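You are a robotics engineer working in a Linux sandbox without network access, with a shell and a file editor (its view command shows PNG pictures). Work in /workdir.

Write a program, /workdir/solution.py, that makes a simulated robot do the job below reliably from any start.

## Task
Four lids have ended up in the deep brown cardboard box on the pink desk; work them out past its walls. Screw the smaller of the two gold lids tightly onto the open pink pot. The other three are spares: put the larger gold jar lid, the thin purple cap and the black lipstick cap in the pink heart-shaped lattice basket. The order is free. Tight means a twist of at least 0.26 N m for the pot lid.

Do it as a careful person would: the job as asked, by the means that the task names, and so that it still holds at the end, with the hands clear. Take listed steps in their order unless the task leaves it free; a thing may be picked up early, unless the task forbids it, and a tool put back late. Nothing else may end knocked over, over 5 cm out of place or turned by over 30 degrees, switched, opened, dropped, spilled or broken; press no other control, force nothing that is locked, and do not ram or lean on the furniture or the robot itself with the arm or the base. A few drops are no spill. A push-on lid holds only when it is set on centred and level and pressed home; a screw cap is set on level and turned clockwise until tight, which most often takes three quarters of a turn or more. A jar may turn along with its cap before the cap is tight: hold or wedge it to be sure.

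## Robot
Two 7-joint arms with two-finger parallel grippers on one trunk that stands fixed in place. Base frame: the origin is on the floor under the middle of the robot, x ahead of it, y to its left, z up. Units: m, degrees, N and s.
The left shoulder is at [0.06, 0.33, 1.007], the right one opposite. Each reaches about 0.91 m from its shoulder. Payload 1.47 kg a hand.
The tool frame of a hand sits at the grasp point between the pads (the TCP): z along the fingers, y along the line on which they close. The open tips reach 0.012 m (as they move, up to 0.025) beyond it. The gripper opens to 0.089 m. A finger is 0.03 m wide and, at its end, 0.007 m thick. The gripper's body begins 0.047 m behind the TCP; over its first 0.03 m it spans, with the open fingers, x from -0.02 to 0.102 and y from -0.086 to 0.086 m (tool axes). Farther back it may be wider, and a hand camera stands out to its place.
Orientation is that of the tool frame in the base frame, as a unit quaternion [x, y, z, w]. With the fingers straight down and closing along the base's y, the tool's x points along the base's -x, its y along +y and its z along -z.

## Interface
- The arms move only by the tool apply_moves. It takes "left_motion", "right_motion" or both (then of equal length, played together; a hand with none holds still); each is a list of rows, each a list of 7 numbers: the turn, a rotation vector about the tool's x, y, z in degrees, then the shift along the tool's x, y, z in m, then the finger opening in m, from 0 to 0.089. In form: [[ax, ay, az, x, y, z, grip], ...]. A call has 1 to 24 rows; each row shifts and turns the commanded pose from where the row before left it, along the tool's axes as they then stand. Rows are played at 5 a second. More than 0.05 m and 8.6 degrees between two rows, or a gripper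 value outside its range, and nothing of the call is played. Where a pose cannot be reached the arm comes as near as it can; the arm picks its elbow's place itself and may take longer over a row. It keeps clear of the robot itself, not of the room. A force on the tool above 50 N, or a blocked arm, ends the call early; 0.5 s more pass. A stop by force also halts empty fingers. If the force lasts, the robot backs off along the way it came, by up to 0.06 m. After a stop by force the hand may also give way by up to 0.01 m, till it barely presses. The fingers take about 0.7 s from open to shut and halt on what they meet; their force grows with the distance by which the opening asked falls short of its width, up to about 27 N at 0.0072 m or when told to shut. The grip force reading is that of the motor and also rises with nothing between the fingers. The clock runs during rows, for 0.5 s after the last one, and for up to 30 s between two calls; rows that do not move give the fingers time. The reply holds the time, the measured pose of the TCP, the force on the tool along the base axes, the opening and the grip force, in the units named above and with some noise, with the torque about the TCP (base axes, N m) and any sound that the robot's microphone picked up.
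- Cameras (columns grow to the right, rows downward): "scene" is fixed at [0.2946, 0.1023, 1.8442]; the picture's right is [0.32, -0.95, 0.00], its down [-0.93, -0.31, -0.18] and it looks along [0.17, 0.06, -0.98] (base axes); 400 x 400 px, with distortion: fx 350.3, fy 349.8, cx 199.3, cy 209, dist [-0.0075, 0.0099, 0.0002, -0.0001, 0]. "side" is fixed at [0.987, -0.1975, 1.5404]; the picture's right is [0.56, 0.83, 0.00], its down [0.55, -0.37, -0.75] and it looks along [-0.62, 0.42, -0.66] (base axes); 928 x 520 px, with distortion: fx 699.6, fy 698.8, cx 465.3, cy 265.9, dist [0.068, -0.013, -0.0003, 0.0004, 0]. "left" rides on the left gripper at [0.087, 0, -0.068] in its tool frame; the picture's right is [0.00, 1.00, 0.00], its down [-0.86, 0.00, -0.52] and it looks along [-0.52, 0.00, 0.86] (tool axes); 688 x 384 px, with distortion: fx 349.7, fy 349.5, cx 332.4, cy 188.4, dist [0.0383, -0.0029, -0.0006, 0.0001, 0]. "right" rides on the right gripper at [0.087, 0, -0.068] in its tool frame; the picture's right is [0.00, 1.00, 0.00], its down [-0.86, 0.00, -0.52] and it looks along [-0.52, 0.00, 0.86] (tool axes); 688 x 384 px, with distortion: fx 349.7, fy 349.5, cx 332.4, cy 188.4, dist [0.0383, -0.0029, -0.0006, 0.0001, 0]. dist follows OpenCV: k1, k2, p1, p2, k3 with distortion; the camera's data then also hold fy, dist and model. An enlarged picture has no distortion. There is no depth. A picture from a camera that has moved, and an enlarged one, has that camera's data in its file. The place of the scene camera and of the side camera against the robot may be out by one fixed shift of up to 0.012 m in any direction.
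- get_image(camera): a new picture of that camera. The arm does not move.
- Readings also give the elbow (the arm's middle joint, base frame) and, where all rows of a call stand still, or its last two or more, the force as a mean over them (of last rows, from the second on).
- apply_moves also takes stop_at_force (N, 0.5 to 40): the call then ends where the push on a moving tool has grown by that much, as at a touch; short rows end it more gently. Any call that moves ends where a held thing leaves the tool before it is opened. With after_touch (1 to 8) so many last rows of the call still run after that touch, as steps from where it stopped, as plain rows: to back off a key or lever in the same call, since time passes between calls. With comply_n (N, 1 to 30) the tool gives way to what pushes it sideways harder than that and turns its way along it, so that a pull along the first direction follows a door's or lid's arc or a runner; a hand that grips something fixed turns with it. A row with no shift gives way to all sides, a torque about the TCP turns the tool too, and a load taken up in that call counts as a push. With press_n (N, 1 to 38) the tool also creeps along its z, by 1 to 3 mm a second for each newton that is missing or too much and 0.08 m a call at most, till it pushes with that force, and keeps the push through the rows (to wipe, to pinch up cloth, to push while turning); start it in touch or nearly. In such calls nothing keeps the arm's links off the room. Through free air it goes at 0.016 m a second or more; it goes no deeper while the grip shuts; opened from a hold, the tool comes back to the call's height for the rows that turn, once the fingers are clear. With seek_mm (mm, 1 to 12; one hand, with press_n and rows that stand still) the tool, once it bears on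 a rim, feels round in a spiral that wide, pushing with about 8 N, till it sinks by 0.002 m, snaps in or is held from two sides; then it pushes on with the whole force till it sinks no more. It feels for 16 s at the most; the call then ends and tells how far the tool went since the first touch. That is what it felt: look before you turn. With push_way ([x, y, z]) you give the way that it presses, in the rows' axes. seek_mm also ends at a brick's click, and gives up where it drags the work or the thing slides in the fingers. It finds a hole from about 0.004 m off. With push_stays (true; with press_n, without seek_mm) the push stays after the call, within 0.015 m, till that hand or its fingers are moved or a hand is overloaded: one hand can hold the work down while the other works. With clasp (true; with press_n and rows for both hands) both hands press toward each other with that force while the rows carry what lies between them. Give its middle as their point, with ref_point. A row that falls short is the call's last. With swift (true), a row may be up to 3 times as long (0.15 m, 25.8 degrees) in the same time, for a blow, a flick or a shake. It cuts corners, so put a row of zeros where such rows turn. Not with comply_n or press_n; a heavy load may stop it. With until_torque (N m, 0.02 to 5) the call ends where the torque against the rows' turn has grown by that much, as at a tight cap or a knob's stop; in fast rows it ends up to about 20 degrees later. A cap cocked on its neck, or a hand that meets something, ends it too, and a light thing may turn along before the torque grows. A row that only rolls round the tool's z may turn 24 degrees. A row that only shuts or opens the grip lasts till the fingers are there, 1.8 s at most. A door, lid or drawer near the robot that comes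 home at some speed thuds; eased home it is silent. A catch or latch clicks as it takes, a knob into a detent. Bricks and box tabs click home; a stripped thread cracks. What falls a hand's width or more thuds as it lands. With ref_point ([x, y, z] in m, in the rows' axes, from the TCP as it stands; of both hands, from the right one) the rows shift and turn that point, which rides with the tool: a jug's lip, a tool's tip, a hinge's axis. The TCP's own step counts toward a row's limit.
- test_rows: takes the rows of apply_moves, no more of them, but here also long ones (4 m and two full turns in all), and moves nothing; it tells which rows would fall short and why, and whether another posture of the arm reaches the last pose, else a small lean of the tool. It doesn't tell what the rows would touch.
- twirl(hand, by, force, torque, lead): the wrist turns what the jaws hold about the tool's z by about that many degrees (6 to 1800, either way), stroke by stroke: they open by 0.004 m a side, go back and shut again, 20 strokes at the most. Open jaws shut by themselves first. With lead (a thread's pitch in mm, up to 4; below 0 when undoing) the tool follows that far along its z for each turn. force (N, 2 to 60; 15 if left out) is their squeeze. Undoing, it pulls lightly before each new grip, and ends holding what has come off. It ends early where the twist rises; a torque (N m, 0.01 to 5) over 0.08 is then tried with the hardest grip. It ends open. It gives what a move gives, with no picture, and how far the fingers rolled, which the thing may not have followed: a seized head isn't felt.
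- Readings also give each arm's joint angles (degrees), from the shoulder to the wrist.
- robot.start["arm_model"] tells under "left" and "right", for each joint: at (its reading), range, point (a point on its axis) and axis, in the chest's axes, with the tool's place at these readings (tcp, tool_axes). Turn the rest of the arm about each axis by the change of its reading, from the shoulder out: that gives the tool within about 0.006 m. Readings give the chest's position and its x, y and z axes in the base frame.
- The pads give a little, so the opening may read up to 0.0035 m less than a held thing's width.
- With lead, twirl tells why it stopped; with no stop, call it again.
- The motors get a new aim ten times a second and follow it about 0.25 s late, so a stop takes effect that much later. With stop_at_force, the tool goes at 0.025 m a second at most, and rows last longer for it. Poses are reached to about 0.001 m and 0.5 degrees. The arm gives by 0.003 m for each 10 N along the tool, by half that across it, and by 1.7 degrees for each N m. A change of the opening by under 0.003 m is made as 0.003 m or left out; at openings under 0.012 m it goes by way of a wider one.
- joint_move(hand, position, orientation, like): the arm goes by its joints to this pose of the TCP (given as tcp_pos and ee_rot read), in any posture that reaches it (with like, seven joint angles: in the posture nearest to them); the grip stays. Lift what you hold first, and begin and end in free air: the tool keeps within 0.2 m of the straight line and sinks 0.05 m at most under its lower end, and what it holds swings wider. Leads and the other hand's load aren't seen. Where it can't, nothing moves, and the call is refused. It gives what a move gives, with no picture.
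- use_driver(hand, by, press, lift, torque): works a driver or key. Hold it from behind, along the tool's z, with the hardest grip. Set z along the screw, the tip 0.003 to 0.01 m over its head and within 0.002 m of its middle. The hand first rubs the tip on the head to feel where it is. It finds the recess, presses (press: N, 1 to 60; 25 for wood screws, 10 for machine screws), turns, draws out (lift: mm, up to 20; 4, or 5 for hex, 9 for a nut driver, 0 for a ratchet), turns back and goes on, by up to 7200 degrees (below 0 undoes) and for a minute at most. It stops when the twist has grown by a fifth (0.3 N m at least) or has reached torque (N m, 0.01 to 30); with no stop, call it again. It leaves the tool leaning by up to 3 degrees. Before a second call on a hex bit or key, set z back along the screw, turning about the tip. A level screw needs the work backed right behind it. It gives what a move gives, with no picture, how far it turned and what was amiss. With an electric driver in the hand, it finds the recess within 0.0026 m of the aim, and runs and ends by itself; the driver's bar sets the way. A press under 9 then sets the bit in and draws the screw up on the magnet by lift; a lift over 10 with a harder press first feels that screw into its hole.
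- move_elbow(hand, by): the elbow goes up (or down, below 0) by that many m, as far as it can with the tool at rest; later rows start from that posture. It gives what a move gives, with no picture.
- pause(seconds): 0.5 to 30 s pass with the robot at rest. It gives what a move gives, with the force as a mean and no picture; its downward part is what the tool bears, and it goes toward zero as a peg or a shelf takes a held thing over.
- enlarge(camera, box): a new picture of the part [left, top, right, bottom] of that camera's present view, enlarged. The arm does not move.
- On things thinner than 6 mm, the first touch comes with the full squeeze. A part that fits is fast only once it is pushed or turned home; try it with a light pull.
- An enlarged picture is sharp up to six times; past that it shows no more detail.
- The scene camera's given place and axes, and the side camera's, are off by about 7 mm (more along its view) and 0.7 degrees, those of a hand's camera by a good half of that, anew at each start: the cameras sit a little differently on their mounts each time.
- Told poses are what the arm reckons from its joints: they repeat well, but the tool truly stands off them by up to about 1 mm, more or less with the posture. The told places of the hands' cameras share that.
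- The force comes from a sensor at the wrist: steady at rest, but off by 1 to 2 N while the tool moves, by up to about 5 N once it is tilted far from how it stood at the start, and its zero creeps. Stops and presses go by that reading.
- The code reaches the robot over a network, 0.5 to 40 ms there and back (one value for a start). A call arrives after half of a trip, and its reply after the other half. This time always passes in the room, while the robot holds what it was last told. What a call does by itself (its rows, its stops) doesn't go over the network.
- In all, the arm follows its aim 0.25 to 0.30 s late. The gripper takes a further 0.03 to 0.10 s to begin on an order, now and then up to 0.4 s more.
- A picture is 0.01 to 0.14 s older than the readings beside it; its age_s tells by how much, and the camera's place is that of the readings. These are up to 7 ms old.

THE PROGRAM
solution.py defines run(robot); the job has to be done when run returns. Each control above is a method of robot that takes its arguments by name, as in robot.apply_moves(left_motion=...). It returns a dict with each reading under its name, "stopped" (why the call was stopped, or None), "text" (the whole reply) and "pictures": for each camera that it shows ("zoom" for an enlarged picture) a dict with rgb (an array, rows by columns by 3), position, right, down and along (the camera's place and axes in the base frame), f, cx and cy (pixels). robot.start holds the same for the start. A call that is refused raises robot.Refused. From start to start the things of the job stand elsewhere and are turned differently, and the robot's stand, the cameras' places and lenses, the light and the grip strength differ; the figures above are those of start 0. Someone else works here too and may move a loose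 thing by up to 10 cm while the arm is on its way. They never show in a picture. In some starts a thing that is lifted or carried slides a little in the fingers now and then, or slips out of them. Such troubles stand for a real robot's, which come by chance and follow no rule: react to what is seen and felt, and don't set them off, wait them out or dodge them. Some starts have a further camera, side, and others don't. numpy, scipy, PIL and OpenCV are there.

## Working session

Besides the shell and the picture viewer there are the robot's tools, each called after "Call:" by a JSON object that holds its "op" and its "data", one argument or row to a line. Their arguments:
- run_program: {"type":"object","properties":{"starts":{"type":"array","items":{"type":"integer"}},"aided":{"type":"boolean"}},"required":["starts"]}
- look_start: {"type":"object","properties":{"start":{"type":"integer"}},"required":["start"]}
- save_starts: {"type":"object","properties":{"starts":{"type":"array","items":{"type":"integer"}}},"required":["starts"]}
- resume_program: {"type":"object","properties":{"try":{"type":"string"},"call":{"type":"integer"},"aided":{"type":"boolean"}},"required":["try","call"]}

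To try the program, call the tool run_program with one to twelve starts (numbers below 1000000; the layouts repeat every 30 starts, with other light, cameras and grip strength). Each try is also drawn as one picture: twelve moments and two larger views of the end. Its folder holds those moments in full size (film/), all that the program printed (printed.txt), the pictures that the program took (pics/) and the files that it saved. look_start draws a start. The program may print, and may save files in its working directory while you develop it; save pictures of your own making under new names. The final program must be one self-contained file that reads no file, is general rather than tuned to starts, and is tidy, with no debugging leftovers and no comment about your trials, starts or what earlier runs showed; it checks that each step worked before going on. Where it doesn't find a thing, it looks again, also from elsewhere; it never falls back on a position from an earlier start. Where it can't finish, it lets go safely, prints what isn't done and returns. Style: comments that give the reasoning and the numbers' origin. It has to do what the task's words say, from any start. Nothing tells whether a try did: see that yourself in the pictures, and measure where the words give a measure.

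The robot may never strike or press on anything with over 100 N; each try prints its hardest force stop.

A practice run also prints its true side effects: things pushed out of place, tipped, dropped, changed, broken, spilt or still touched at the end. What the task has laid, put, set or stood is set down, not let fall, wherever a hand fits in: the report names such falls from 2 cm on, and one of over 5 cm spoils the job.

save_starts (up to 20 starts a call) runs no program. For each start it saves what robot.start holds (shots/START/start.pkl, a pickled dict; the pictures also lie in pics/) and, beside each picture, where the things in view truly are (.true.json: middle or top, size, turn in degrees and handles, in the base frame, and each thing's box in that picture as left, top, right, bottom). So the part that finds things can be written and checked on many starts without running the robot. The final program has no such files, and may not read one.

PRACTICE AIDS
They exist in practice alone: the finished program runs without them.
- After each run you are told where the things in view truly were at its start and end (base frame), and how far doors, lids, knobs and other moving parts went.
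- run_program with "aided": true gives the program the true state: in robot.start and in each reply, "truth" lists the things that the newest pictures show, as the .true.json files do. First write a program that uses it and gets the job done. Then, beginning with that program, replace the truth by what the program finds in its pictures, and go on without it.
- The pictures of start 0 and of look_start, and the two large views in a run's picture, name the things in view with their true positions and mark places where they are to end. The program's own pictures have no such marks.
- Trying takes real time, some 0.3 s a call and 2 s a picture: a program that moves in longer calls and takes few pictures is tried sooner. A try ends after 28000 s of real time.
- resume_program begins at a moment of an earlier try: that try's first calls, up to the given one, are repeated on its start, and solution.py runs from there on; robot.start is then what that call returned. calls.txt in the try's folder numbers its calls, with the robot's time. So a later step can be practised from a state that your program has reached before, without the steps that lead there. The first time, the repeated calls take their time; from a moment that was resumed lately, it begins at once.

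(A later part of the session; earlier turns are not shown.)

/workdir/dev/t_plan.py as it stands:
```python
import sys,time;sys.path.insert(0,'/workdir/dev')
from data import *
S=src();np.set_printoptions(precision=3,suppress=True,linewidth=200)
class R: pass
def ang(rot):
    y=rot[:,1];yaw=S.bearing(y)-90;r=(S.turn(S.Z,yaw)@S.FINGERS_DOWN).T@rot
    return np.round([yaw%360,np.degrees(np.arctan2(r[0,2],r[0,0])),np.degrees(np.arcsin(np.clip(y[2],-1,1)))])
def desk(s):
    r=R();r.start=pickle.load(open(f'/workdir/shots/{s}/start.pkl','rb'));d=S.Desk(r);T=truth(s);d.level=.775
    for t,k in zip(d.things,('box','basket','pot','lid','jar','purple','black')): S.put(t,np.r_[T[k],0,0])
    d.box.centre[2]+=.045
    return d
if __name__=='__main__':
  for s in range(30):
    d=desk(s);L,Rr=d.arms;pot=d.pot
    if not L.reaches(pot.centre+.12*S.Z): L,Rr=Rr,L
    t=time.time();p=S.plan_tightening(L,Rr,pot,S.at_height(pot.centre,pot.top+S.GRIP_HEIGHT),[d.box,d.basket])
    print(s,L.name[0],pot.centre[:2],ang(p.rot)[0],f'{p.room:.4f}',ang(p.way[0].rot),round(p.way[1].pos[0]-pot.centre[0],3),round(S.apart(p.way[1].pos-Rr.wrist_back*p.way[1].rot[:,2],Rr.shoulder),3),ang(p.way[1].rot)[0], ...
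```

```bash
cd /workdir; cat dev/lg.py; cat dev/pm.py; cat dev/debug_tail.py; python3 dev/lg.py 035 29 "DROP" s 70
```

```text
import sys,glob,re
# lg.py RUN START [from-regex] [mode]: mode s = no moves except stops
d=glob.glob(f'/workdir/runs/{int(sys.argv[1]):03d}_start{sys.argv[2]}')[0];L=open(d+'/log.txt').read().split('\n')
pat=sys.argv[3] if len(sys.argv)>3 else '> stow';mode=sys.argv[4] if len(sys.argv)>4 else 's';n=int(sys.argv[5]) if len(sys.argv)>5 else 999
i=next((k for k,l in enumerate(L) if re.search(pat,l)),0);out=[]
for l in L[i:]:
    if ' image ' in l: continue
    if mode!='a':
        if l.startswith('  #') and not re.search('STOP|test|REFUSED|move_|sound|heard',l): continue
        m=re.search(r'see .* score ([\d.]+) (ERR \[(.*?)\])?',l)
        if m and float(m[1])>.5 and (not m[2] or max(abs(float(x)) for x in m[3].split()[:2])<2.05): continue
        if re.match('> (hover|take|let_go|locate)',l): continue
    l=re.sub(r'stopped in row \d+ \(\w+ hand\): ','',l).replace("the force on the tool changed by as much as was asked",'touch');l=re.sub('; the commanded.*','',l)
    l=re.sub(r"\{'stop_at_force': (.*?)\}",r'sf',l);l=re.sub(r' +',' ',l).replace(', ',',')
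    if mode!='a': l=re.sub(r' T\[.*?\]','',l)
    out.append(l[:200])
print('\n'.join(out[:n]))
import sys,glob,re,cv2,numpy as np,os
# pm.py RUN START n1 n2 ... : montage of the pictures of these calls
def files(d):
    out={}
    calls=[(int(m[1]),m[2]) for m in re.finditer(r'#(\d+) image (\w+)',open(d+'/log.txt').read())]
    for cam in set(c for _,c in calls):
        fs=sorted([f for f in glob.glob(f'{d}/pics/*_{cam}.png') if not os.path.basename(f).startswith('000')],key=lambda f:int(os.path.basename(f).split('_')[0]))
        out.update(zip([n for n,c in calls if c==cam],fs))
    return out
if __name__=='__main__':
    d=glob.glob(f'/workdir/runs/{int(sys.argv[1]):03d}_start{sys.argv[2]}')[0];F=files(d);ims=[]
    for n in map(int,sys.argv[3:]):
        n=min(k for k in F if k>=n);im=cv2.resize(cv2.imread(F[n]),(688,384));cv2.putText(im,str(n),(5,20),0,.7,(0,255,0),2);ims.append(im)
    if len(ims)%2 and len(ims)>1: ims.append(0*ims[0])
    cv2.imwrite('/workdir/dev/m.png',ims[0] if len(ims)==1 else np.vstack([np.hstack(ims[i:i+2]) for i in range(0,len(ims),2)]))


# ======== development logging only
import time as _time, traceback as _tb, pickle as _pickle
np.set_printoptions(suppress=True, linewidth=220, precision=4)
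_LOG = []; _TRUTH = {}; _STATE = {}
_NAMES = {'pot': 'rose balm pot', 'purple cap': 'marker cap', 'basket': 'lattice basket', 'box': 'open mailing box'}
def _log(*a):
    with open('log.txt', 'a') as f: f.write(' '.join(map(str, a)) + '\n')
def _ang(rot):
    y = rot[:, 1]; yaw = bearing(y) - 90; r = (turn(Z, yaw) @ FINGERS_DOWN).T @ rot
    return np.round([yaw % 360, np.degrees(np.arctan2(r[0, 2], r[0, 0])), np.degrees(np.arcsin(np.clip(y[2], -1, 1)))])
def _true(thing):
    t = _TRUTH.get(_NAMES.get(thing.name, thing.name))
    return None if t is None else (np.array(t.get('centre', t.get('top'))), t.get('tilt'), t.get('yaw'))
class _Proxy:
    def __init__(s, r): s._r = r; s.start = r.start; s.Refused = r.Refused; s.n = 0
    def __getattr__(s, name):
        f = getattr(s._r, name)
        def call(**k):
            s.n += 1
            try: r = f(**k)
            except s.Refused as e: _log(f'  #{s.n} {name} REFUSED {e}'); raise
            if name == 'get_image':
                _TRUTH.clear(); _TRUTH.update({t['name']: t for t in r.get('truth', [])}); _log(f'  #{s.n} image', k['camera'])
            elif name == 'test_rows':
                for h in ('left', 'right'):
                    if r.get(h + ' hand would fall short'): _log(f'  #{s.n} test {h}', str(r[h + ' hand would fall short'])[:160])
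            else:
                h = k.get('hand') or ('left' if 'left_motion' in k else 'right')
                o = {a: (np.round(b, 2) if a == 'push_way' else b) for a, b in k.items() if 'motion' not in a and a != 'hand'}
                snd = [l for l in r['text'].split('\n') if 'sound' in l or 'heard' in l]
                held = ''
                for a in _STATE['job'].desk.arms:
                    t = a.hold and {t['name']: t for t in r.get('truth', [])}.get(_NAMES.get(a.hold.thing.name, a.hold.thing.name))
                    if t and a.name == h:
                        rot = Rotation.from_quat(r[h + '_ee_rot']).as_matrix()
                        held = f"H{np.round(((np.array(t['centre']) - r[h + '_tcp_pos']) @ rot - a.hold.offset) * 1000, 1)}/{t['tilt']}/{np.degrees(np.arccos(min(1, abs((rot @ a.hold.axes)[2, 2])))):.0f}"
                _log(f"  #{s.n} t{r['time']} {name[:5]} {h[0]} n{len(k.get(h + '_motion', []))} {o or ''} p{r[h + '_tcp_pos']} a{_ang(Rotation.from_quat(r[h + '_ee_rot']).as_matrix())} F{r[h + '_wrist_force']} T{r[h + '_wrist_torque']} w{r[h + '_gripper_width']} g{r[h + '_gripper_force']} J7 {r[h + '_joint angles'][6]} e{np.round(r[h + '_elbow'], 2)}", held, ('STOP ' + r['stopped'][:130]) if r['stopped'] else '', snd or '')
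            return r
        return call
def _wrap(owner, name, after):
    f = owner[name] if isinstance(owner, dict) else getattr(owner, name)
    def g(*a, **k):
        if after is None: _log('>', name, *[getattr(x, 'name', '') for x in a]); return f(*a, **k)
        r = f(*a, **k); after(r, *a, **k); return r
    if isinstance(owner, dict): owner[name] = g
    else: setattr(owner, name, g)
def _spot(r, pictures, thing, *a):
    pose, score = r; t = _true(thing)
    _log('   see', thing.name, None if pose is None else np.round(pose, 4), f'score {score:.2f}', '' if t is None or pose is None else f'ERR {np.round((pose[:3] - t[0]) * 1000, 1)} tilt {t[1]} yaw {t[2]}')
for _n in ('spot_cylinder', 'spot_again', 'spot_basket', 'spot_box'): _wrap(globals(), _n, _spot)
def _plan(name):
    def after(r, *a, **k):
        for p in (r if isinstance(r, tuple) else [r]):
            if isinstance(p, Plan): _log('   ', name, p.pos, _ang(p.rot), f'room {p.room:.4f} w{p.width}', [(q.pos, _ang(q.rot)) for q in p.way] if isinstance(p.way, list) else p.way)
            elif p is not None and np.ndim(p) == 1: _log('   ', name, p)
    return after
for _n in [n for n in list(globals()) if n.startswith('plan_')]: _wrap(globals(), _n, _plan(_n))
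_wrap(globals(), 'mounting_errors', lambda r, *a: _log('   mount', *r))
_wrap(Desk, 'felt', lambda r, s, t, c: _log(f'   level {c:+.4f} -> {s.level:.4f}'))
_wrap(Job, 'twist', lambda r, s, *a: _log(f'   TWIST {s.twisted:.3f}'))
_wrap(Arm, 'load', lambda r, a: _log(f'   LOAD {r:.2f}'))
_wrap(Desk, 'survey', lambda r, s: _log(f'   level {s.level:.4f}', s.box.centre))
for _n in [n for n, f in vars(Job).items() if callable(f) and n not in ('__init__', 'go', 'withdraw', 'attempt', 'feel_down')]: _wrap(Job, _n, None)
_wrap(Desk, 'locate', None)
_init = Job.__init__
def _job_init(s, robot): _init(s, robot); _STATE['job'] = s; _STATE['robot'] = robot
Job.__init__ = _job_init
def _dump(r, arm, at_held=False):
    d = _STATE['job'].desk; h = arm.hold
    with open('looks.pkl', 'ab') as f:
        _pickle.dump(dict(n=_STATE['robot'].n, arm=arm.name, pos=arm.pos, rot=arm.rot, width=float(arm.read('gripper_width')), mount=arm.mount, cast=arm.cast,
                          at_held=at_held, hold=h and (h.thing.name, h.offset, h.axes, h.width), truth=dict(_TRUTH), level=d.level, lid_on_pot=d.lid_on_pot,
                          things={t.name: (t.centre, t.axes) for t in d.things}), f)
_wrap(Arm, 'look', _dump)
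_print = print
def print(*a):
    import sys
    _print(*[str(x)[:150] for x in a]); _log('!!', *a)
    if sys.exc_info()[0] and not issubclass(sys.exc_info()[0], Setback): _log(_tb.format_exc()); _print(_tb.format_exc()[-400:])
_run = run
def run(robot):
    p = _Proxy(robot); t0 = _time.process_time()
    try: _run(p)
    except Exception: _log(_tb.format_exc()); _print(_tb.format_exc()[-700:])
    _log('cpu', round(_time.process_time() - t0))
> DROP lipstick cap 8 24
!! put the lipstick cap in the basket: the lipstick cap slipped out of the fingers
> make_safe 
> stow lipstick cap
> pick left lipstick cap 
 plan_grasp [0.5357 0.0981 0.8302] [253. 6. 0.] room 0.0119 w0.022 [0. 0. 0.]
 plan_grasp [0.5357 0.0981 0.8302] [253. 6. 0.] room 0.0119 w0.022 [0. 0. 0.]
 plan_stowing [0.6256 0.3527 0.8313] [360. -1. -1.] room 0.0031 w0.0 None
> DROP lipstick cap 4 16
 #147 t239.7 apply l n13 p[0.5683,0.1884,0.9608] a[291. 3. 3.] F[-0.6,0.0,1.3] w0.0 g20.5 J7 124.7 e[0.16 0.27 1.28] H[-25.3 -21.7 132. ]/180/4 ['heard: thud']
!! put the lipstick cap in the basket: the lipstick cap slipped out of the fingers
> make_safe 
> stow lipstick cap
 see lipstick cap [0.5981 0.113 0.7993 0. 0. ] score 0.05 ERR [ 36.1 -53. 3.3] tilt 180 yaw 84.0
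 see lipstick cap [0.5876 0.0971 0.7993 0. 0. ] score 0.00 ERR [ 25.6 -68.9 3.3] tilt 180 yaw 84.0
 see lipstick cap [ 0.5047 0.2481 0.7853 93.75 90. ] score 0.53 ERR [-57.3 82.1 -10.7] tilt 180 yaw 84.0
 see lipstick cap [ 0.5013 0.136 0.7893 145.5 90. ] score 0.25 ERR [-60.7 -30. -6.7] tilt 180 yaw 84.0
 see lipstick cap [ 0.5957 -0.022 0.7993 0. 0. ] score 0.01 ERR [ 33.7 -188. 3.3] tilt 180 yaw 84.0
 see lipstick cap [0.4217 0.2129 0.7953 0. 0. ] score 0.41 ERR [-140.3 46.9 -0.7] tilt 180 yaw 84.0
 see lipstick cap [0.5929 0.1219 0.7993 0. 0. ] score 0.27 ERR [ 30.9 -44.1 3.3] tilt 180 yaw 84.0
 see lipstick cap None score 0.00 
 see lipstick cap [0.5304 0.1201 0.7993 0. 0. ] score 0.01 ERR [-31.6 -45.9 3.3] tilt 180 yaw 84.0
 see lipstick cap [ 0.5676 0.1553 0.7853 123.375 90. ] score 0.53 ERR [ 5.6 -10.7 -10.7] tilt 180 yaw 84.0
 see lipstick cap None score 0.00 
 see lipstick cap [ 0.5782 0.365 0.7893 138.375 90. ] score 0.43 ERR [ 16.2 199. -6.7] tilt 180 yaw 84.0
 see lipstick cap [ 0.5752 0.1059 0.7893 169.125 90. ] score 0.00 ERR [ 13.2 -60.1 -6.7] tilt 180 yaw 84.0
 see lipstick cap [0.5751 0.0906 0.7993 0. 0. ] score 0.00 ERR [ 13.1 -75.4 3.3] tilt 180 yaw 84.0
 see lipstick cap [ 0.7457 0.2387 0.7853 98.25 90. ] score 0.83 ERR [183.7 72.7 -10.7] tilt 180 yaw 84.0
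 see lipstick cap None score 0.00 
 #182 t281.1 move_ l n0 {'by': 0.15} p[0.3607,0.2788,1.0755] a[170. 31. 0.] F[-0.1,0.0,1.0] w0.0888 g0.0 J7 15.7 e[-0.15 0.46 1.18] 
 see lipstick cap [0.5896 0.0796 0.7993 0. 0. ] score 0.01 ERR [ 27.6 -86.4 3.3] tilt 180 yaw 84.0
 see lipstick cap [ 0.3187 0.2562 0.7853 6.375 90. ] score 0.46 ERR [-243.3 90.2 -10.7] tilt 180 yaw 84.0
 see lipstick cap [0.5911 0.1196 0.7993 0. 0. ] score 0.26 ERR [ 29.1 -46.4 3.3] tilt 180 yaw 84.0
 see lipstick cap [0.7641 0.1763 0.7953 0. 0. ] score 0.36 ERR [202.1 10.3 -0.7] tilt 180 yaw 84.0
 see lipstick cap [ 0.5665 0.1252 0.7893 144. 90. ] score 0.04 ERR [ 4.5 -40.8 -6.7] tilt 180 yaw 84.0
 see lipstick cap [ 0.5652 0.1622 0.7853 143.625 90. ] score 0.68 ERR [ 3.2 -3.8 -10.7] tilt 180 yaw 84.0
 see lipstick cap [ 0.5933 0.1201 0.7893 112.875 90. ] score 0.00 ERR [ 31.3 -45.9 -6.7] tilt 180 yaw 84.0
 see lipstick cap [0.4853 0.2171 0.7953 0. 0. ] score 0.50 ERR [-76.7 51.1 -0.7] tilt 180 yaw 84.0
 see lipstick cap [ 0.4356 0.1393 0.7893 123.375 90. ] score 0.45 ERR [-126.4 -26.7 -6.7] tilt 180 yaw 84.0
 see lipstick cap [ 0.5032 0.2701 0.7853 99. 90. ] score 0.41 ERR [-58.8 104.1 -10.7] tilt 180 yaw 84.0
 see lipstick cap [ 0.588 0.1109 0.7893 103.5 90. ] score 0.02 ERR [ 26. -55.1 -6.7] tilt 180 yaw 84.0
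 see lipstick cap [ 0.4561 -0.1165 0.7853 118.875 90. ] score 0.34 ERR [-105.9 -282.5 -10.7] tilt 180 yaw 84.0
 see lipstick cap None score 0.00 
 see lipstick cap [ 0.5738 -0.1229 0.7853 -0.375 90. ] score 0.44 ERR [ 11.8 -288.9 -10.7] tilt 180 yaw 84.0
 see lipstick cap None score 0.00 
 see lipstick cap [ 0.4517 -0.1124 0.7853 175.5 90. ] score 0.28 ERR [-110.3 -278.4 -10.7] tilt 180 yaw 84.0
 see lipstick cap None score 0.00 
 see lipstick cap [ 0.608 -0.125 0.7853 0.375 90. ] score 0.50 ERR [ 46. -291. -10.7] tilt 180 yaw 84.0
!! put the lipstick cap in the basket: the lipstick cap is not to be seen on the desk
> make_safe 
> close_pot 
> pick right pot lid 
 plan_grasp [ 0.55 -0.0409 0.802 ] [315. 0. 0.] room -0.0045 w0.061 [0. 0. 0.]
> slide right pot lid 
 plan_grasp [ 0.5317 -0.0219 0.802 ] [315. 0. 0.] room 0.0120 w0.061 [-0.0183 0.019 -0. ]
 plan_slide [ 0.542 -0.0484 0.8166] [270. 0. 0.] room 0.0120 w0.0 [-0.0254 0.0264 -0. ]
 #220 t328.1 apply r n19 sf p[0.5425,-0.0476,0.8173] a[270. -0. 0.] F[0.3,-0.8,0.5] w0.0 g21.6 J7 -85.0 e[ 0.16 -0.13 1.21] STOP touch
 level +0.0007 -> 0.7750
 plan_grasp [ 0.5315 -0.0197 0.8027] [316. 0. 0.] room 0.0120 w0.061 [0. 0. 0.]
 plan_grasp [ 0.5315 -0.0197 0.8027] [316. 0. 0.] room 0.0120 w0.061 [0. 0. 0.]
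 #233 t353.5 apply r n12 sf p[0.5313,-0.0171,0.7965] a[316. 0. 0.] F[0.0,-0.4,0.6] w0.0741 g0.3 J7 -125.7 e[ 0.16 -0.13 1.2 ] STOP touch
 level +0.0001 -> 0.7752
> seat_lid right
 plan_stroke [0.3538 0.1508 0.8337] [24. 0. 0.] room 0.0120 w0.0 290
 LOAD -0.29
 #242 t366.7 apply r n12 sf p[0.3523,0.1503,0.8362] a[24. -0. -0.] F[0.2,-0.6,0.8] w0.0603 g27.9 J7 -160.8 e[ 0.09 -0.14 1.23] H[-0.7 0.4 -0.4]/0/0 STOP touch
!! the pot lid is screwed on with a twist of 0.00 N m
> stow lipstick cap
 see lipstick cap [0.5952 0.1168 0.8002 0. 0. ] score 0.03 ERR [ 33.2 -49.2 4.2] tilt 180 yaw 84.0
 see lipstick cap [ 0.4992 0.2849 0.7862 89.25 90. ] score 0.57 ERR [-62.8 118.9 -9.8] tilt 180 yaw 84.0
```

```bash
cd /workdir; grep -n "image\|see lipstick" runs/035_start29/log.txt | awk -F: '$1>0' | sed -n '/#14[89]/,/#21[0-9]/p' | cut -c1-130 | grep -B2 "ERR \[ *-\?[0-9]\.[0-9] \|ERR \[  *5.6" | head -20; echo; grep -n "image\|see lipstick\|DROP" runs/035_start17/log.txt | sed -n '/DROP lip/,$p' | cut -c1-130 | head -90
```

```text
358:> DROP lipstick cap 11 22
366:  #184 image left
367:   see lipstick cap [ 0.6745 -0.0607  0.801   0.      0.    ] score 0.00 ERR [  20.5 -236.7    5. ] tilt 0 yaw -11.0
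368:   see lipstick cap [0.6543 0.1745 0.797  0.     0.    ] score 0.88 ERR [ 0.3 -1.5  1. ] tilt 0 yaw -11.0
381:  #187 image left
382:   see lipstick cap [0.6548 0.1749 0.797  0.     0.    ] score 0.80 ERR [ 0.8 -1.1  1. ] tilt 0 yaw -11.0
391:> DROP lipstick cap 13 23
399:  #198 image left
400:   see lipstick cap [ 0.5618 -0.0119  0.791   3.75   90.    ] score 0.00 ERR [-137.2 -259.9   -5. ] tilt 0 yaw 67.0
401:   see lipstick cap [ 0.7002  0.2478  0.787   0.75   90.    ] score 0.51 ERR [ 1.2 -0.2 -9. ] tilt 0 yaw 67.0
403:  #201 image left
404:   see lipstick cap None score 0.00 
405:   see lipstick cap [ 0.6952  0.2409  0.787  78.     90.    ] score 0.53 ERR [-3.8 -7.1 -9. ] tilt 0 yaw 67.0
407:  #204 image left
408:   see lipstick cap None score 0.00 
409:   see lipstick cap [  0.6887   0.2449   0.787  154.125   90.    ] score 0.55 ERR [-10.3  -3.1  -9. ] tilt 0 yaw 67.0
412:  #209 image right
414:   see lipstick cap [  0.5559  -0.1382   0.791  163.875   90.    ] score 0.03 ERR [-143.1 -386.2   -5. ] tilt 0 yaw 67.0
415:   see lipstick cap [0.5948 0.1672 0.797  0.     0.    ] score 0.45 ERR [-104.2  -80.8    1. ] tilt 0 yaw 67.0
417:  #212 image right
419:   see lipstick cap [ 0.5566 -0.1356  0.791  -2.25   90.    ] score 0.01 ERR [-142.4 -383.6   -5. ] tilt 0 yaw 67.0
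420:   see lipstick cap [0.4218 0.0481 0.797  0.     0.    ] score 0.36 ERR [-277.2 -199.9    1. ] tilt 0 yaw 67.0
423:  #217 image left
424:   see lipstick cap None score 0.00 
425:   see lipstick cap [0.7001 0.2471 0.797  0.     0.    ] score 0.51 ERR [ 1.1 -0.9  1. ] tilt 0 yaw 67.0
427:  #220 image left
428:   see lipstick cap None score 0.00 
429:   see lipstick cap [0.6999 0.2427 0.797  0.     0.    ] score 0.49 ERR [ 0.9 -5.3  1. ] tilt 0 yaw 67.0
431:  #223 image left
432:   see lipstick cap [ 0.6944 -0.0714  0.801   0.      0.    ] score 0.03 ERR [  -4.6 -319.4    5. ] tilt 0 yaw 67.0
433:   see lipstick cap [ 0.653   0.3692  0.787  89.625  90.    ] score 0.49 ERR [-46.  121.3  -9. ] tilt 0 yaw 67.0
435:  #226 image left
436:   see lipstick cap [ 0.6961 -0.053   0.801   0.      0.    ] score 0.01 ERR [  -2.9 -301.     5. ] tilt 0 yaw 67.0
437:   see lipstick cap [0.6998 0.2476 0.797  0.     0.    ] score 0.52 ERR [ 0.8 -0.4  1. ] tilt 0 yaw 67.0
439:  #229 image left
440:   see lipstick cap [ 0.5509 -0.08    0.801   0.      0.    ] score 0.01 ERR [-148.1 -328.     5. ] tilt 0 yaw 67.0
441:   see lipstick cap [  0.7046   0.2507   0.787  175.875   90.    ] score 0.54 ERR [ 5.6  2.7 -9. ] tilt 0 yaw 67.0
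443:  #232 image left
444:   see lipstick cap [ 0.6917 -0.0769  0.801   0.      0.    ] score 0.02 ERR [  -7.3 -324.9    5. ] tilt 0 yaw 67.0
445:   see lipstick cap [0.7    0.2475 0.797  0.     0.    ] score 0.52 ERR [ 1.  -0.5  1. ] tilt 0 yaw 67.0
448:  #237 image right
450:   see lipstick cap [0.6871 0.0693 0.801  0.     0.    ] score 0.42 ERR [ -11.9 -178.7    5. ] tilt 0 yaw 67.0
451:   see lipstick cap [ 0.6927  0.2711  0.791   9.     90.    ] score 0.45 ERR [-6.3 23.1 -5. ] tilt 0 yaw 67.0
453:  #240 image right
455:   see lipstick cap [ 0.6959 -0.1056  0.801   0.      0.    ] score 0.02 ERR [  -3.1 -353.6    5. ] tilt 0 yaw 67.0
456:   see lipstick cap [0.8665 0.131  0.797  0.     0.    ] score 0.43 ERR [ 167.5 -117.     1. ] tilt 0 yaw 67.0
459:  #244 image right
461:   see lipstick cap [ 0.5476 -0.1278  0.801   0.      0.    ] score 0.04 ERR [-151.4 -375.8    5. ] tilt 0 yaw 67.0
462:   see lipstick cap [ 0.4981  0.1738  0.787  48.375  90.    ] score 0.45 ERR [-200.9  -74.2   -9. ] tilt 0 yaw 67.0
464:  #247 image right
466:   see lipstick cap None score 0.00 
467:   see lipstick cap [  0.4945   0.0917   0.787  116.625   90.    ] score 0.36 ERR [-204.5 -156.3   -9. ] tilt 0 yaw 67.0
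469:  #250 image right
470:   see lipstick cap None score 0.00 
471:   see lipstick cap [  0.7254  -0.1314   0.787  141.      90.    ] score 0.29 ERR [  26.4 -379.4   -9. ] tilt 0 yaw 67.0
473:  #253 image right
474:   see lipstick cap [  0.5618  -0.1371   0.791  162.375   90.    ] score 0.04 ERR [-137.2 -385.1   -5. ] tilt 0 yaw 67.0
475:   see lipstick cap [ 0.5634 -0.1672  0.787  -4.5    90.    ] score 0.31 ERR [-135.6 -415.2   -9. ] tilt 0 yaw 67.0
477:  #256 image right
478:   see lipstick cap None score 0.00 
479:   see lipstick cap [ 0.6805 -0.1631  0.787   0.375  90.    ] score 0.24 ERR [ -18.5 -411.1   -9. ] tilt 0 yaw 67.0
481:  #259 image right
482:   see lipstick cap [  0.5561  -0.1388   0.791  172.125   90.    ] score 0.03 ERR [-142.9 -386.8   -5. ] tilt 0 yaw 67.0
483:   see lipstick cap [ 0.7094 -0.1721  0.787   0.     90.    ] score 0.34 ERR [  10.4 -420.1   -9. ] tilt 0 yaw 67.0
489:  #262 image right
499:  #265 image right
511:  #275 image right
518:  #278 image right
532:  #287 image right
542:  #295 image right
549:  #300 image left
550:   see lipstick cap [ 0.5572 -0.0161  0.7899  8.25   90.    ] score 0.00 ERR [-141.8 -264.1   -6.1] tilt 0 yaw 67.0
551:   see lipstick cap [ 0.701   0.2478  0.7859  0.     90.    ] score 0.51 ERR [  2.   -0.2 -10.1] tilt 0 yaw 67.0
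553:  #303 image left
554:   see lipstick cap None score 0.00 
555:   see lipstick cap [  0.7031   0.2206   0.7859 159.      90.    ] score 0.50 ERR [  4.1 -27.4 -10.1] tilt 0 yaw 67.0
557:  #306 image left
558:   see lipstick cap None score 0.00 
559:   see lipstick cap [  0.6889   0.2452   0.7859 153.375   90.    ] score 0.58 ERR [-10.1  -2.8 -10.1] tilt 0 yaw 67.0
562:  #311 image right
564:   see lipstick cap [  0.5556  -0.1403   0.7899 172.125   90.    ] score 0.02 ERR [-143.4 -388.3   -6.1] tilt 0 yaw 67.0
565:   see lipstick cap [0.5946 0.1676 0.7959 0.     0.    ] score 0.45 ERR [-104.4  -80.4   -0.1] tilt 0 yaw 67.0
567:  #314 image right
569:   see lipstick cap [ 0.5562 -0.1347  0.7899 -1.875  90.    ] score 0.01 ERR [-142.7 -382.7   -6.1] tilt 0 yaw 67.0
570:   see lipstick cap [0.4198 0.0463 0.7959 0.     0.    ] score 0.36 ERR [-279.2 -201.7   -0.1] tilt 0 yaw 67.0
573:  #319 image left
574:   see lipstick cap None score 0.00 
575:   see lipstick cap [0.6997 0.2466 0.7959 0.     0.    ] score 0.52 ERR [ 0.7 -1.4 -0.1] tilt 0 yaw 67.0
577:  #322 image left
578:   see lipstick cap None score 0.00 
```

```bash
cd /workdir; grep -n "image\|see lipstick" runs/035_start29/log.txt | cut -c1-130 | grep -B2 "\[ *0.5676\|\[ *0.5652\|0.7457" | head; python3 dev/pm.py 035 17 198 201 217 226; cp dev/m.png dev/m17.png
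```

```text
331:  #169 image left
332:   see lipstick cap [0.5304 0.1201 0.7993 0.     0.    ] score 0.01 ERR [-31.6 -45.9   3.3] tilt 180 yaw 84.0
333:   see lipstick cap [  0.5676   0.1553   0.7853 123.375   90.    ] score 0.53 ERR [  5.6 -10.7 -10.7] tilt 180 yaw 84.0
--
343:  #178 image left
344:   see lipstick cap [0.5751 0.0906 0.7993 0.     0.    ] score 0.00 ERR [ 13.1 -75.4   3.3] tilt 180 yaw 84.0
345:   see lipstick cap [ 0.7457  0.2387  0.7853 98.25   90.    ] score 0.83 ERR [183.7  72.7 -10.7] tilt 180 yaw 84.0
--
361:  #191 image left
363:   see lipstick cap [  0.5665   0.1252   0.7893 144.      90.    ] score 0.04 ERR [  4.5 -40.8  -6.7] tilt 180 yaw 84.0
```

View /workdir/dev/m17.png

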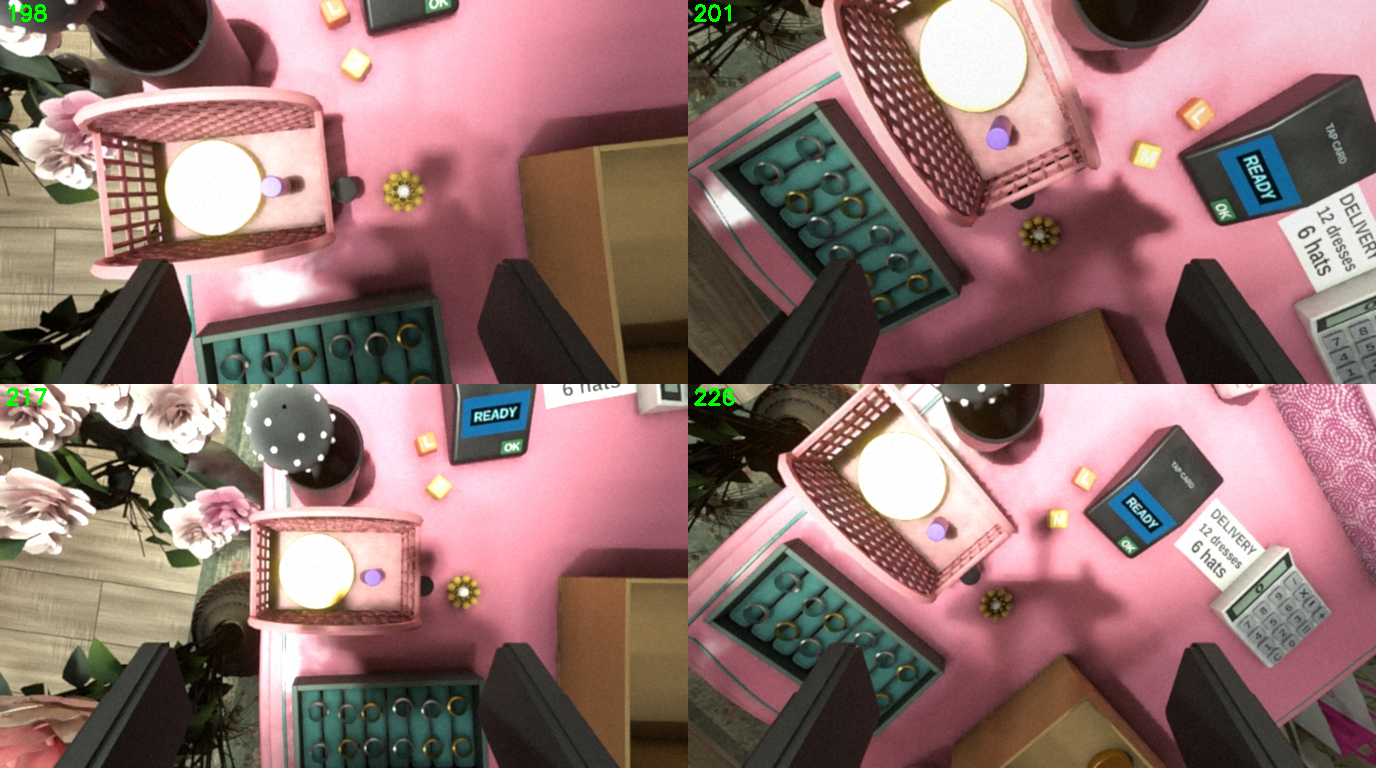

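```bash
cd /workdir; python3 dev/pm.py 035 29 150 169 178 191
```

```text
(no output)
```

View /workdir/dev/m.png

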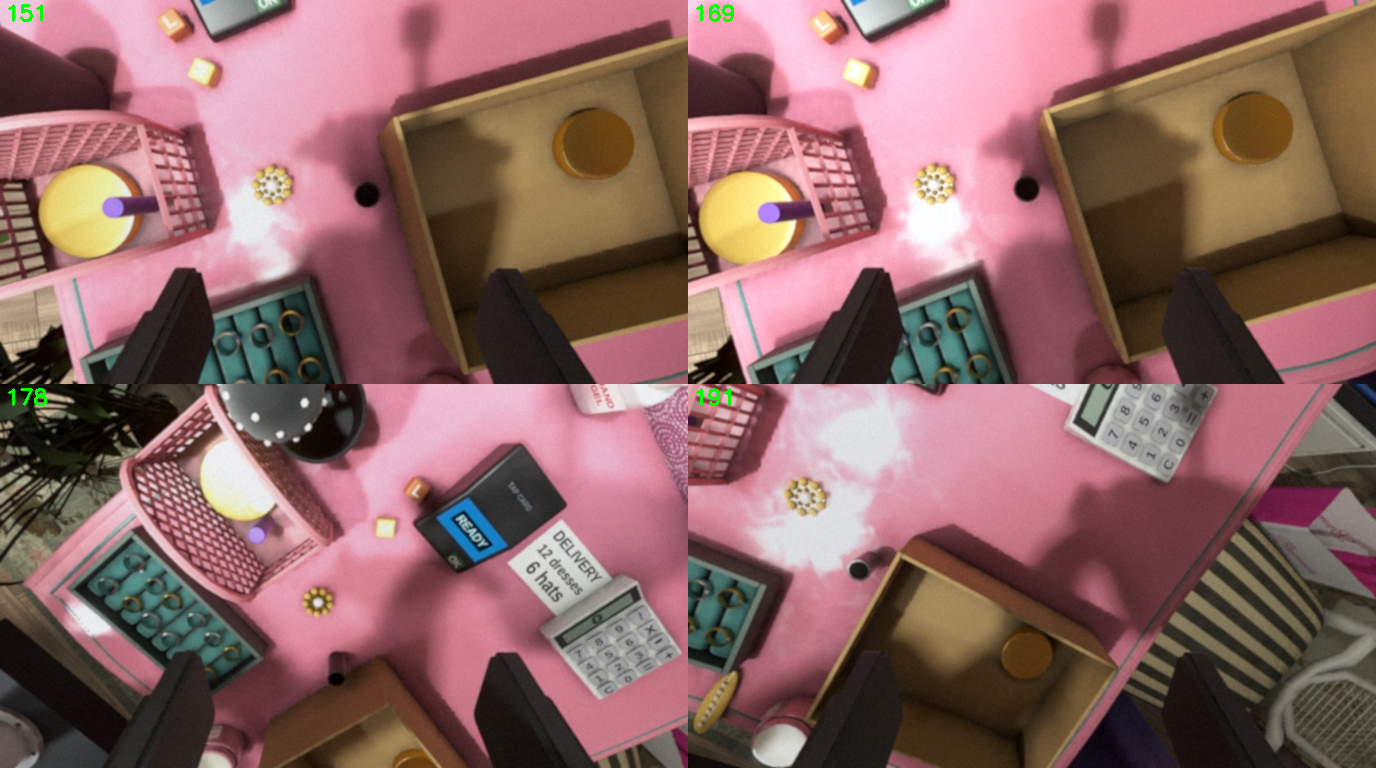

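```bash
cd /workdir; ls runs/035_start14; cat runs/035_start14/printed.txt; grep -l "slipped" runs/*/printed.txt | while read f; do d=$(dirname $f); if ! grep -q "> DROP" $d/log.txt 2>/dev/null; then echo $d $(grep -c slipped $f) $(grep slipped $f | sed 's/.*: the \(.*\) slipped.*/\1;/'); fi; done; python3 dev/lg.py 035 14 DROP s 40; python3 dev/lg.py 035 21 DROP s 200 | grep -A12 "DROP" | tail -30
```

```text
calls.txt
film
film.png
log.txt
looks.pkl
pics
printed.txt
solution.py
put the lipstick cap in the basket: the lipstick cap slipped out of the fingers
put the lipstick cap in the basket: the lipstick cap slipped out of the fingers
the pot lid is screwed on with a twist of 0.00 N m
runs/017_start0 1 jar lid;
runs/021_start0 1 lipstick cap;
runs/021_start10 1 purple cap;
runs/021_start20 1 pot lid;
runs/022_start10 1 lipstick cap;
runs/024_start10 3 purple cap; lipstick cap; lipstick cap;
runs/024_start20 1 pot lid;
runs/024_start3 3 jar lid; jar lid; jar lid;
runs/028_start49 1 jar lid;
runs/028_start52 1 jar lid;
runs/028_start53 1 jar lid;
runs/030_start62 1 pot lid;
runs/030_start65 2 jar lid; jar lid;
runs/030_start70 2 purple cap; pot lid;
runs/031_start65 3 lipstick cap; lipstick cap; lipstick cap;
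runs/031_start70 1 pot lid;
runs/034_start62 2 lipstick cap; pot lid;
> DROP lipstick cap 0 27
 #130 t208.6 apply l n9 p[0.5896,0.0319,0.9414] a[175. 0. 0.] F[-0.1,-0.1,-0.2] w0.0 g22.6 J7 17.2 e[0.2 0.21 1.24] H[ -5.7 -8.2 120.2]/90/0 ['heard: thud']
!! put the lipstick cap in the basket: the lipstick cap slipped out of the fingers
> make_safe 
> stow lipstick cap
> pick left lipstick cap 
 plan_grasp [0.585 0.039 0.8057] [177. -0. 0.] room 0.0120 w0.042 [-0. 0. 0.]
 plan_grasp [0.585 0.039 0.8057] [177. -0. 0.] room 0.0120 w0.042 [-0. 0. 0.]
 see lipstick cap [ 0.5874 0.0396 0.79 84.125 90. ] score 0.82 ERR [ 2.4 -0.4 0. ] tilt 90 yaw 177.0
 #140 t228.5 apply l n12 sf p[0.5876,0.0392,0.8012] a[177. 0. 0.] F[0.1,0.0,0.5] w0.0547 g0.1 J7 16.3 e[0.23 0.19 1.21] STOP touch
 level +0.0004 -> 0.7754
 plan_stowing [0.6996 0.4472 0.8208] [ 1. 0. -4.] room 0.0030 w0.0 None
> DROP lipstick cap 18 25
!! put the lipstick cap in the basket: the lipstick cap slipped out of the fingers
> make_safe 
> stow lipstick cap
 see lipstick cap None score 0.00 
 see lipstick cap None score 0.00 
 see basket [0.7107 0.386 0.7754 0.25 0. ] score 0.39 ERR [ -1.3 -1. -60.6] tilt 0 yaw -90.0
 see jar lid [ 0.7125 0.4005 0.7864 -171.0002 0. ] score 0.00 ERR [ 0.5 -0.5 0.4] tilt 0 yaw 69.0
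 see jar lid None score 0.00 
 see jar lid [0.6947 0.4889 0.7824 0. 0. ] score 0.19 ERR [-17.3 87.9 -3.6] tilt 0 yaw 69.0
> close_pot 
> pick right pot lid 
 plan_grasp [ 0.6485 -0.0398 0.803 ] [135. 0. 0.] room -0.0037 w0.061 [0. 0. 0.]
> slide right pot lid 
 plan_grasp [ 0.6298 -0.0227 0.803 ] [314. 0. 0.] room 0.0120 w0.061 [-0.0187 0.0171 -0. ]
 plan_slide [ 0.6412 -0.0464 0.8177] [270. 0. 0.] room 0.0120 w0.0 [-0.0259 0.0238 -0. ]
 #164 t272.2 apply r n19 sf p[0.6412,-0.0465,0.8167] a[270. -0. 0.] F[-0.4,-0.3,0.7] w0.0 g22.0 J7 -43.8 e[ 0.32 -0.31 1.15] STOP touch
 level -0.0010 -> 0.7744
 plan_grasp [ 0.6308 -0.0193 0.8021] [316. 0. 0.] room 0.0120 w0.061 [0. 0. 0.]
 plan_grasp [ 0.6308 -0.0193 0.8021] [316. 0. 0.] room 0.0120 w0.061 [0. 0. 0.]
 #177 t298.0 apply r n11 sf p[0.6305,-0.0198,0.796] a[316. -0. -0.] F[-0.1,-0.4,0.5] w0.0742 g0.3 J7 -84.1 e[ 0.33 -0.31 1.13] STOP touch
 level +0.0002 -> 0.7747
> seat_lid right
 plan_stroke [0.4728 0.0283 0.8332] [216. 0. 0.] room 0.0080 w0.0 70
 LOAD 0.17
 #186 t311.9 apply r n12 sf p[0.4726,0.0303,0.8355] a[216. 0. -0.] F[0.2,0.2,0.8] w0.0605 g28.1 J7 22.5 e[ 0.24 -0.28 1.24] H[ 0.8 -0.3 -1. ]/0/0 STOP touch
!! the pot lid is screwed on with a twist of 0.00 N m
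cpu 42
 plan_grasp [ 0.5354 -0.052 0.8055] [161. 0. 0.] room 0.0120 w0.042 [-0. 0. 0.]
 plan_grasp [ 0.5354 -0.052 0.8055] [161. 0. 0.] room 0.0120 w0.042 [-0. 0. 0.]
 #142 t231.9 apply l n11 sf p[0.5363,-0.0523,0.8014] a[161. -0. -0.] F[0.1,0.4,1.1] w0.0548 g0.0 J7 11.4 e[0.21 0.16 1.2 ] STOP touch
 level +0.0008 -> 0.7756
 plan_stowing [0.6461 0.399 0.8217] [357. 4. -5.] room 0.0030 w0.0 None
> DROP lipstick cap 0 27
 #147 t239.9 apply l n9 p[0.5401,-0.0333,0.9238] a[169. -0. 0.] F[-0.5,0.3,0.2] w0.0 g22.4 J7 19.3 e[0.19 0.19 1.24] H[ 3.5 13.6 118.2]/90/90 ['heard: thud']
!! put the lipstick cap in the basket: the lipstick cap slipped out of the fingers
> make_safe 
> stow lipstick cap
 see pot lid [ 0.6006 -0.0923 0.7866 0. 0. ] score 0.95 ERR [ 0.6 -2.3 0.6] tilt 0 yaw -90.0
> pick left lipstick cap 
 plan_grasp [ 0.5363 -0.0481 0.8063] [160. -0. 0.] room 0.0120 w0.042 [-0. 0. 0.]
 plan_grasp [ 0.5363 -0.0481 0.8063] [160. -0. 0.] room 0.0120 w0.042 [-0. 0. 0.]
 #157 t259.7 apply l n11 sf p[0.5382,-0.0479,0.8012] a[160. 0. -0.] F[-0.3,0.0,0.9] w0.0548 g0.0 J7 10.7 e[0.21 0.16 1.2 ] STOP touch
 level -0.0002 -> 0.7754
 plan_stowing [0.6708 0.3512 0.8229] [348. -8. -0.] room 0.0031 w0.0 None
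> DROP lipstick cap 4 26
 #162 t268.8 apply l n13 p[0.5646,0.0358,0.9368] a[200. 1. 1.] F[-0.2,-0.2,0.5] w0.0 g20.4 J7 43.1 e[0.18 0.22 1.26] H[-64.5 -24. 129.5]/90/89 ['heard: thud']
!! put the lipstick cap in the basket: the lipstick cap slipped out of the fingers
> make_safe 
> stow lipstick cap
 see lipstick cap [ 0.4935 0.0404 0.7904 82.875 90. ] score 0.56 ERR [-5.5 5.4 0.4] tilt 90 yaw 10.0
 see lipstick cap [ 0.495 0.0346 0.7904 90.375 90. ] score 0.62 ERR [-4. -0.4 0.4] tilt 90 yaw 10.0
> pick left lipstick cap 
 plan_grasp [0.5054 0.0347 0.8074] [180. 5. 0.] room -0.0149 w0.042 [-0. -0. 0.]
 plan_grasp [0.555 0.035 0.8074] [90. 0. 0.] room 0.0007 w0.022 [ 0.06 0.0004 -0. ]
> slide left lipstick cap 
 plan_grasp [0.555 0.035 0.8074] [90. 0. 0.] room 0.0007 w0.022 [ 0.06 0.0004 -0. ]
 plan_roll [0.5068 0.03 0.824 ] [180. -12. -0.] room 0.0030 w0.0 [ 0.0263 0.0002 -0.0027]
```

```bash
cd /workdir; cat dev/t_ghost.py; cat dev/data.py | head -60; grep -n "DROP" -A12 runs/035_start6/log.txt | cut -c1-220 | head -30
```

```text
import sys,time;sys.path.insert(0,'/workdir/dev')
from t_plan import *
from multiprocessing import Pool
def one(dd):
    s=int(dd.split('start')[-1]);L=looks(S,dd);d=desk(s%30);out=[]
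    rest=[m for m in L if np.any(m['mount']) and m['file']];last={}
    for m in rest:
        for t in d.things[2:]:
            if true(m,t.name) is not None: last[t.name]=true(m,t.name)
        if m['hold'] or m['pos'][2]<.98: continue
        p=picture(S,m);d.level=m['level'];d.lid_on_pot=m['lid_on_pot']
        for t in d.things: t.centre,t.axes=m['things'][t.name]
        mid=p.on_level([p.middle],d.level+.045)[0];through,r=p.split(d.box.rim())
        for base,pp in((d.box,through),(d.basket,r)):
            if base.axes is None or S.apart(mid,base.centre)>.13: continue
            for t in d.things[3:]:
                if t.name not in last or (t is d.pot_lid and base is d.basket): continue
                pl=d.places(t,mid,.3);pl=pl[base.inset(pl)>0];pose,score=S.spot_cylinder([pp],t,pl)
                out.append(dict(run=dd,n=m['n'],base=base.name,thing=t.name,there=bool(base.inset(last[t.name])>0),score=score,pose=pose,err=999 if pose is None else S.apart(pose,last[t.name])*1e3))
    return out
if __name__=='__main__':
    D=[d for a in sys.argv[1:] for d in sorted(glob.glob('/workdir/runs/'+a)) if os.path.exists(d+'/looks.pkl')]
    with Pool(2) as P: R=sum(P.map(one,D,1),[])
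    pickle.dump(R,open('/tmp/ghost.pkl','wb'))
    for b in('box','basket'):
        for t in('jar lid','pot lid','purple cap','lipstick cap'):
            r=[x for x in R if x['base']==b and x['thing']==t]
            T=[x['score'] for x in r if x['there'] and x['err']<6];W=[x['score'] for x in r if x['there'] and x['err']>=6];F=[x['score'] for x in r if not x['there']]
            if r: print(b,t,'true',len(T),np.percentile(T or [0],[0,10,50]),'wrong',len(W),np.sort(W)[-3:],'absent',len(F),np.sort(F)[-5:])
import glob,json,cv2,numpy as np,pickle,os,sys,types
def src(*names):
    m=types.ModuleType('s');sys.modules['s']=m
    txt='\n'.join(open(f).read() for f in sorted(glob.glob('/workdir/dev/src/*.py')) if not names or any(n in f for n in names))
    open('/tmp/built.py','w').write(txt)
    exec(compile(txt,'/tmp/built.py','exec'),m.__dict__);return m
def pic(f):
    c=json.load(open(f[:-4]+'.json'));c['rgb']=cv2.imread(f)[:,:,::-1].copy();return c
RUNS=sorted(glob.glob('/workdir/runs/01[45]_start*'),key=lambda d:int(d.split('start')[-1]))
def views(d,cam): return [pic(f) for f in sorted(glob.glob(f'{d}/pics/*_{cam}.png')) if not os.path.basename(f).startswith('000')]
def truth(s):
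    T={}
    for f in glob.glob(f'/workdir/shots/{s%30}/pics/*.true.json'):
        for t in json.load(open(f))['things']: T[t['name']]=np.array(t.get('centre',t.get('top')))
    box=T['marker cap']-[-.045,.06,0];box[2]=.775
    o=lambda x,y,z:box+[x,y,z]
    return dict(box=box,basket=o(.093,.367,0),jar=o(.025,.05,.011),lid=o(.03,-.06,.011),black=o(-.035,0,.025),purple=o(-.045,.06,.0335),pot=T['rose balm pot'])
def plane(p,o,u,v,n,m,res):
    a,b=np.meshgrid((np.arange(n)-n/2)*res,(np.arange(m)-m/2)*res)
    uv=p.pixels(np.array(o)+a[...,None]*np.array(u)+b[...,None]*np.array(v)).astype(np.float32)
    im=cv2.remap(p.rgb[:,:,::-1].copy(),uv[...,0],uv[...,1],cv2.INTER_CUBIC)
    k=int(round(.01/res))
    for i in range(n//2%k,n,k):
        for j in range(m//2%k,m,k): im[j-1:j+1,i-1:i+1]=(0,255,0)
    cv2.drawMarker(im,(n//2,m//2),(255,0,0),0,15)
    return im
def calibrated(S,d,cam):
    E=pickle.load(open('/workdir/dev/E.pkl','rb'));out=[]
    for v in views(d,cam):
        p=S.Picture(v);place,axes=p.told;rot=axes@S.CAMERA_AXES.T;pos=place-rot@S.CAMERA_PLACE
        p.correct(E[d,cam])
        for side in(1,-1): p.hide(pos+(S.finger_shape(.089)*[1,side,1])@rot.T)
        out.append(p)
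    return out
def looks(S,d):
    """(meta, Picture) for each look of a run folder"""
    from pm import files
    F=files(d);out=[]
    with open(d+'/looks.pkl','rb') as f:
        while True:
            try: m=pickle.load(f)
            except EOFError: break
            out.append(m);m['file']=F.get(m['n']);m['dir']=d
    return out
def picture(S,m,hide_held=None):
    p=S.Picture(pic(m['file']),m['cast']).correct(m['mount']);f=S.finger_shape(round(m['width'],3))
    for sh in(f,f*[1,-1,1]): p.hide(m['pos']+sh@m['rot'].T)
    if m['hold'] and (not m['at_held'] if hide_held is None else hide_held):
        p.hide(m['pos']+S.Hold(things(S)[m['hold'][0]],*m['hold'][1:3],0).shape()@m['rot'].T)
    return p
def things(S):
    return {t.name:t for t in [S.Cylinder("pot","white",.06,.044,.047),S.Cylinder("pot lid","gold",.061,.014),S.Cylinder("jar lid","gold",.082,.014),S.Cylinder("lipstick cap","black",.022,.042),S.Cylinder("purple cap","purple",.016,.059),S.Box(),S.Basket()]}
NAMES={'pot':'rose balm pot','purple cap':'marker cap','basket':'lattice basket','box':'open mailing box'}
def true(m,name):
    t=m['truth'].get(NAMES.get(name,name));return None if t is None else np.array(t.get('centre',t.get('top')))

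_src0=src
def src(*a,**k):
    S=_src0(*a,**k)
    def on_level(self,pixels,z):
267:> DROP lipstick cap 4 24
268-  #130 t209.2 apply l n13  p[0.5679, -0.0048, 0.9528] a[218.   1.   1.] F[0.1, 0.3, 0.0] T[-0.04, 0.01, 0.0] w0.0 g23.1 J7 60.8 e[0.18 0.18 1.24] H[-32.3 -62.6 120.2]/180/2  ['heard: thud']
269-!! put the lipstick cap in the basket: the lipstick cap slipped out of the fingers
270-> make_safe 
271-  #131 t210.9 apply l n3  p[0.5679, -0.0048, 0.9528] a[218.   1.   1.] F[0.1, 0.2, 0.0] T[-0.03, 0.01, 0.0] w0.0888 g0.0 J7 60.8 e[0.18 0.18 1.24]   
272-> stow  lipstick cap
273-> locate  left lipstick cap
274-  #133 t214.2 apply l n14  p[0.5366, 0.0168, 0.9963] a[147.  31.  -0.] F[0.1, 0.7, -0.1] T[-0.09, 0.0, -0.05] w0.0888 g0.1 J7 -0.1 e[0.1 0.3 1.3]   
275-  #134 image left
276-   see box [ 0.5699 -0.0795  0.8196  0.0625  0.    ] score 0.92 ERR [-0.1  0.5 -0.4] tilt 0 yaw -90.0
277-   see lipstick cap [0.5069 0.0262 0.7996 0.     0.    ] score 0.64 ERR [-1.1  3.2 -0.4] tilt 180 yaw -144.0
278-  #136 t215.9 apply l n5  p[0.4736, 0.0483, 0.9965] a[146.  31.   0.] F[0.0, 0.3, -0.4] T[-0.06, -0.03, -0.02] w0.0888 g0.1 J7 11.6 e[0.07 0.37 1.3 ]   
279-  #137 image left
```

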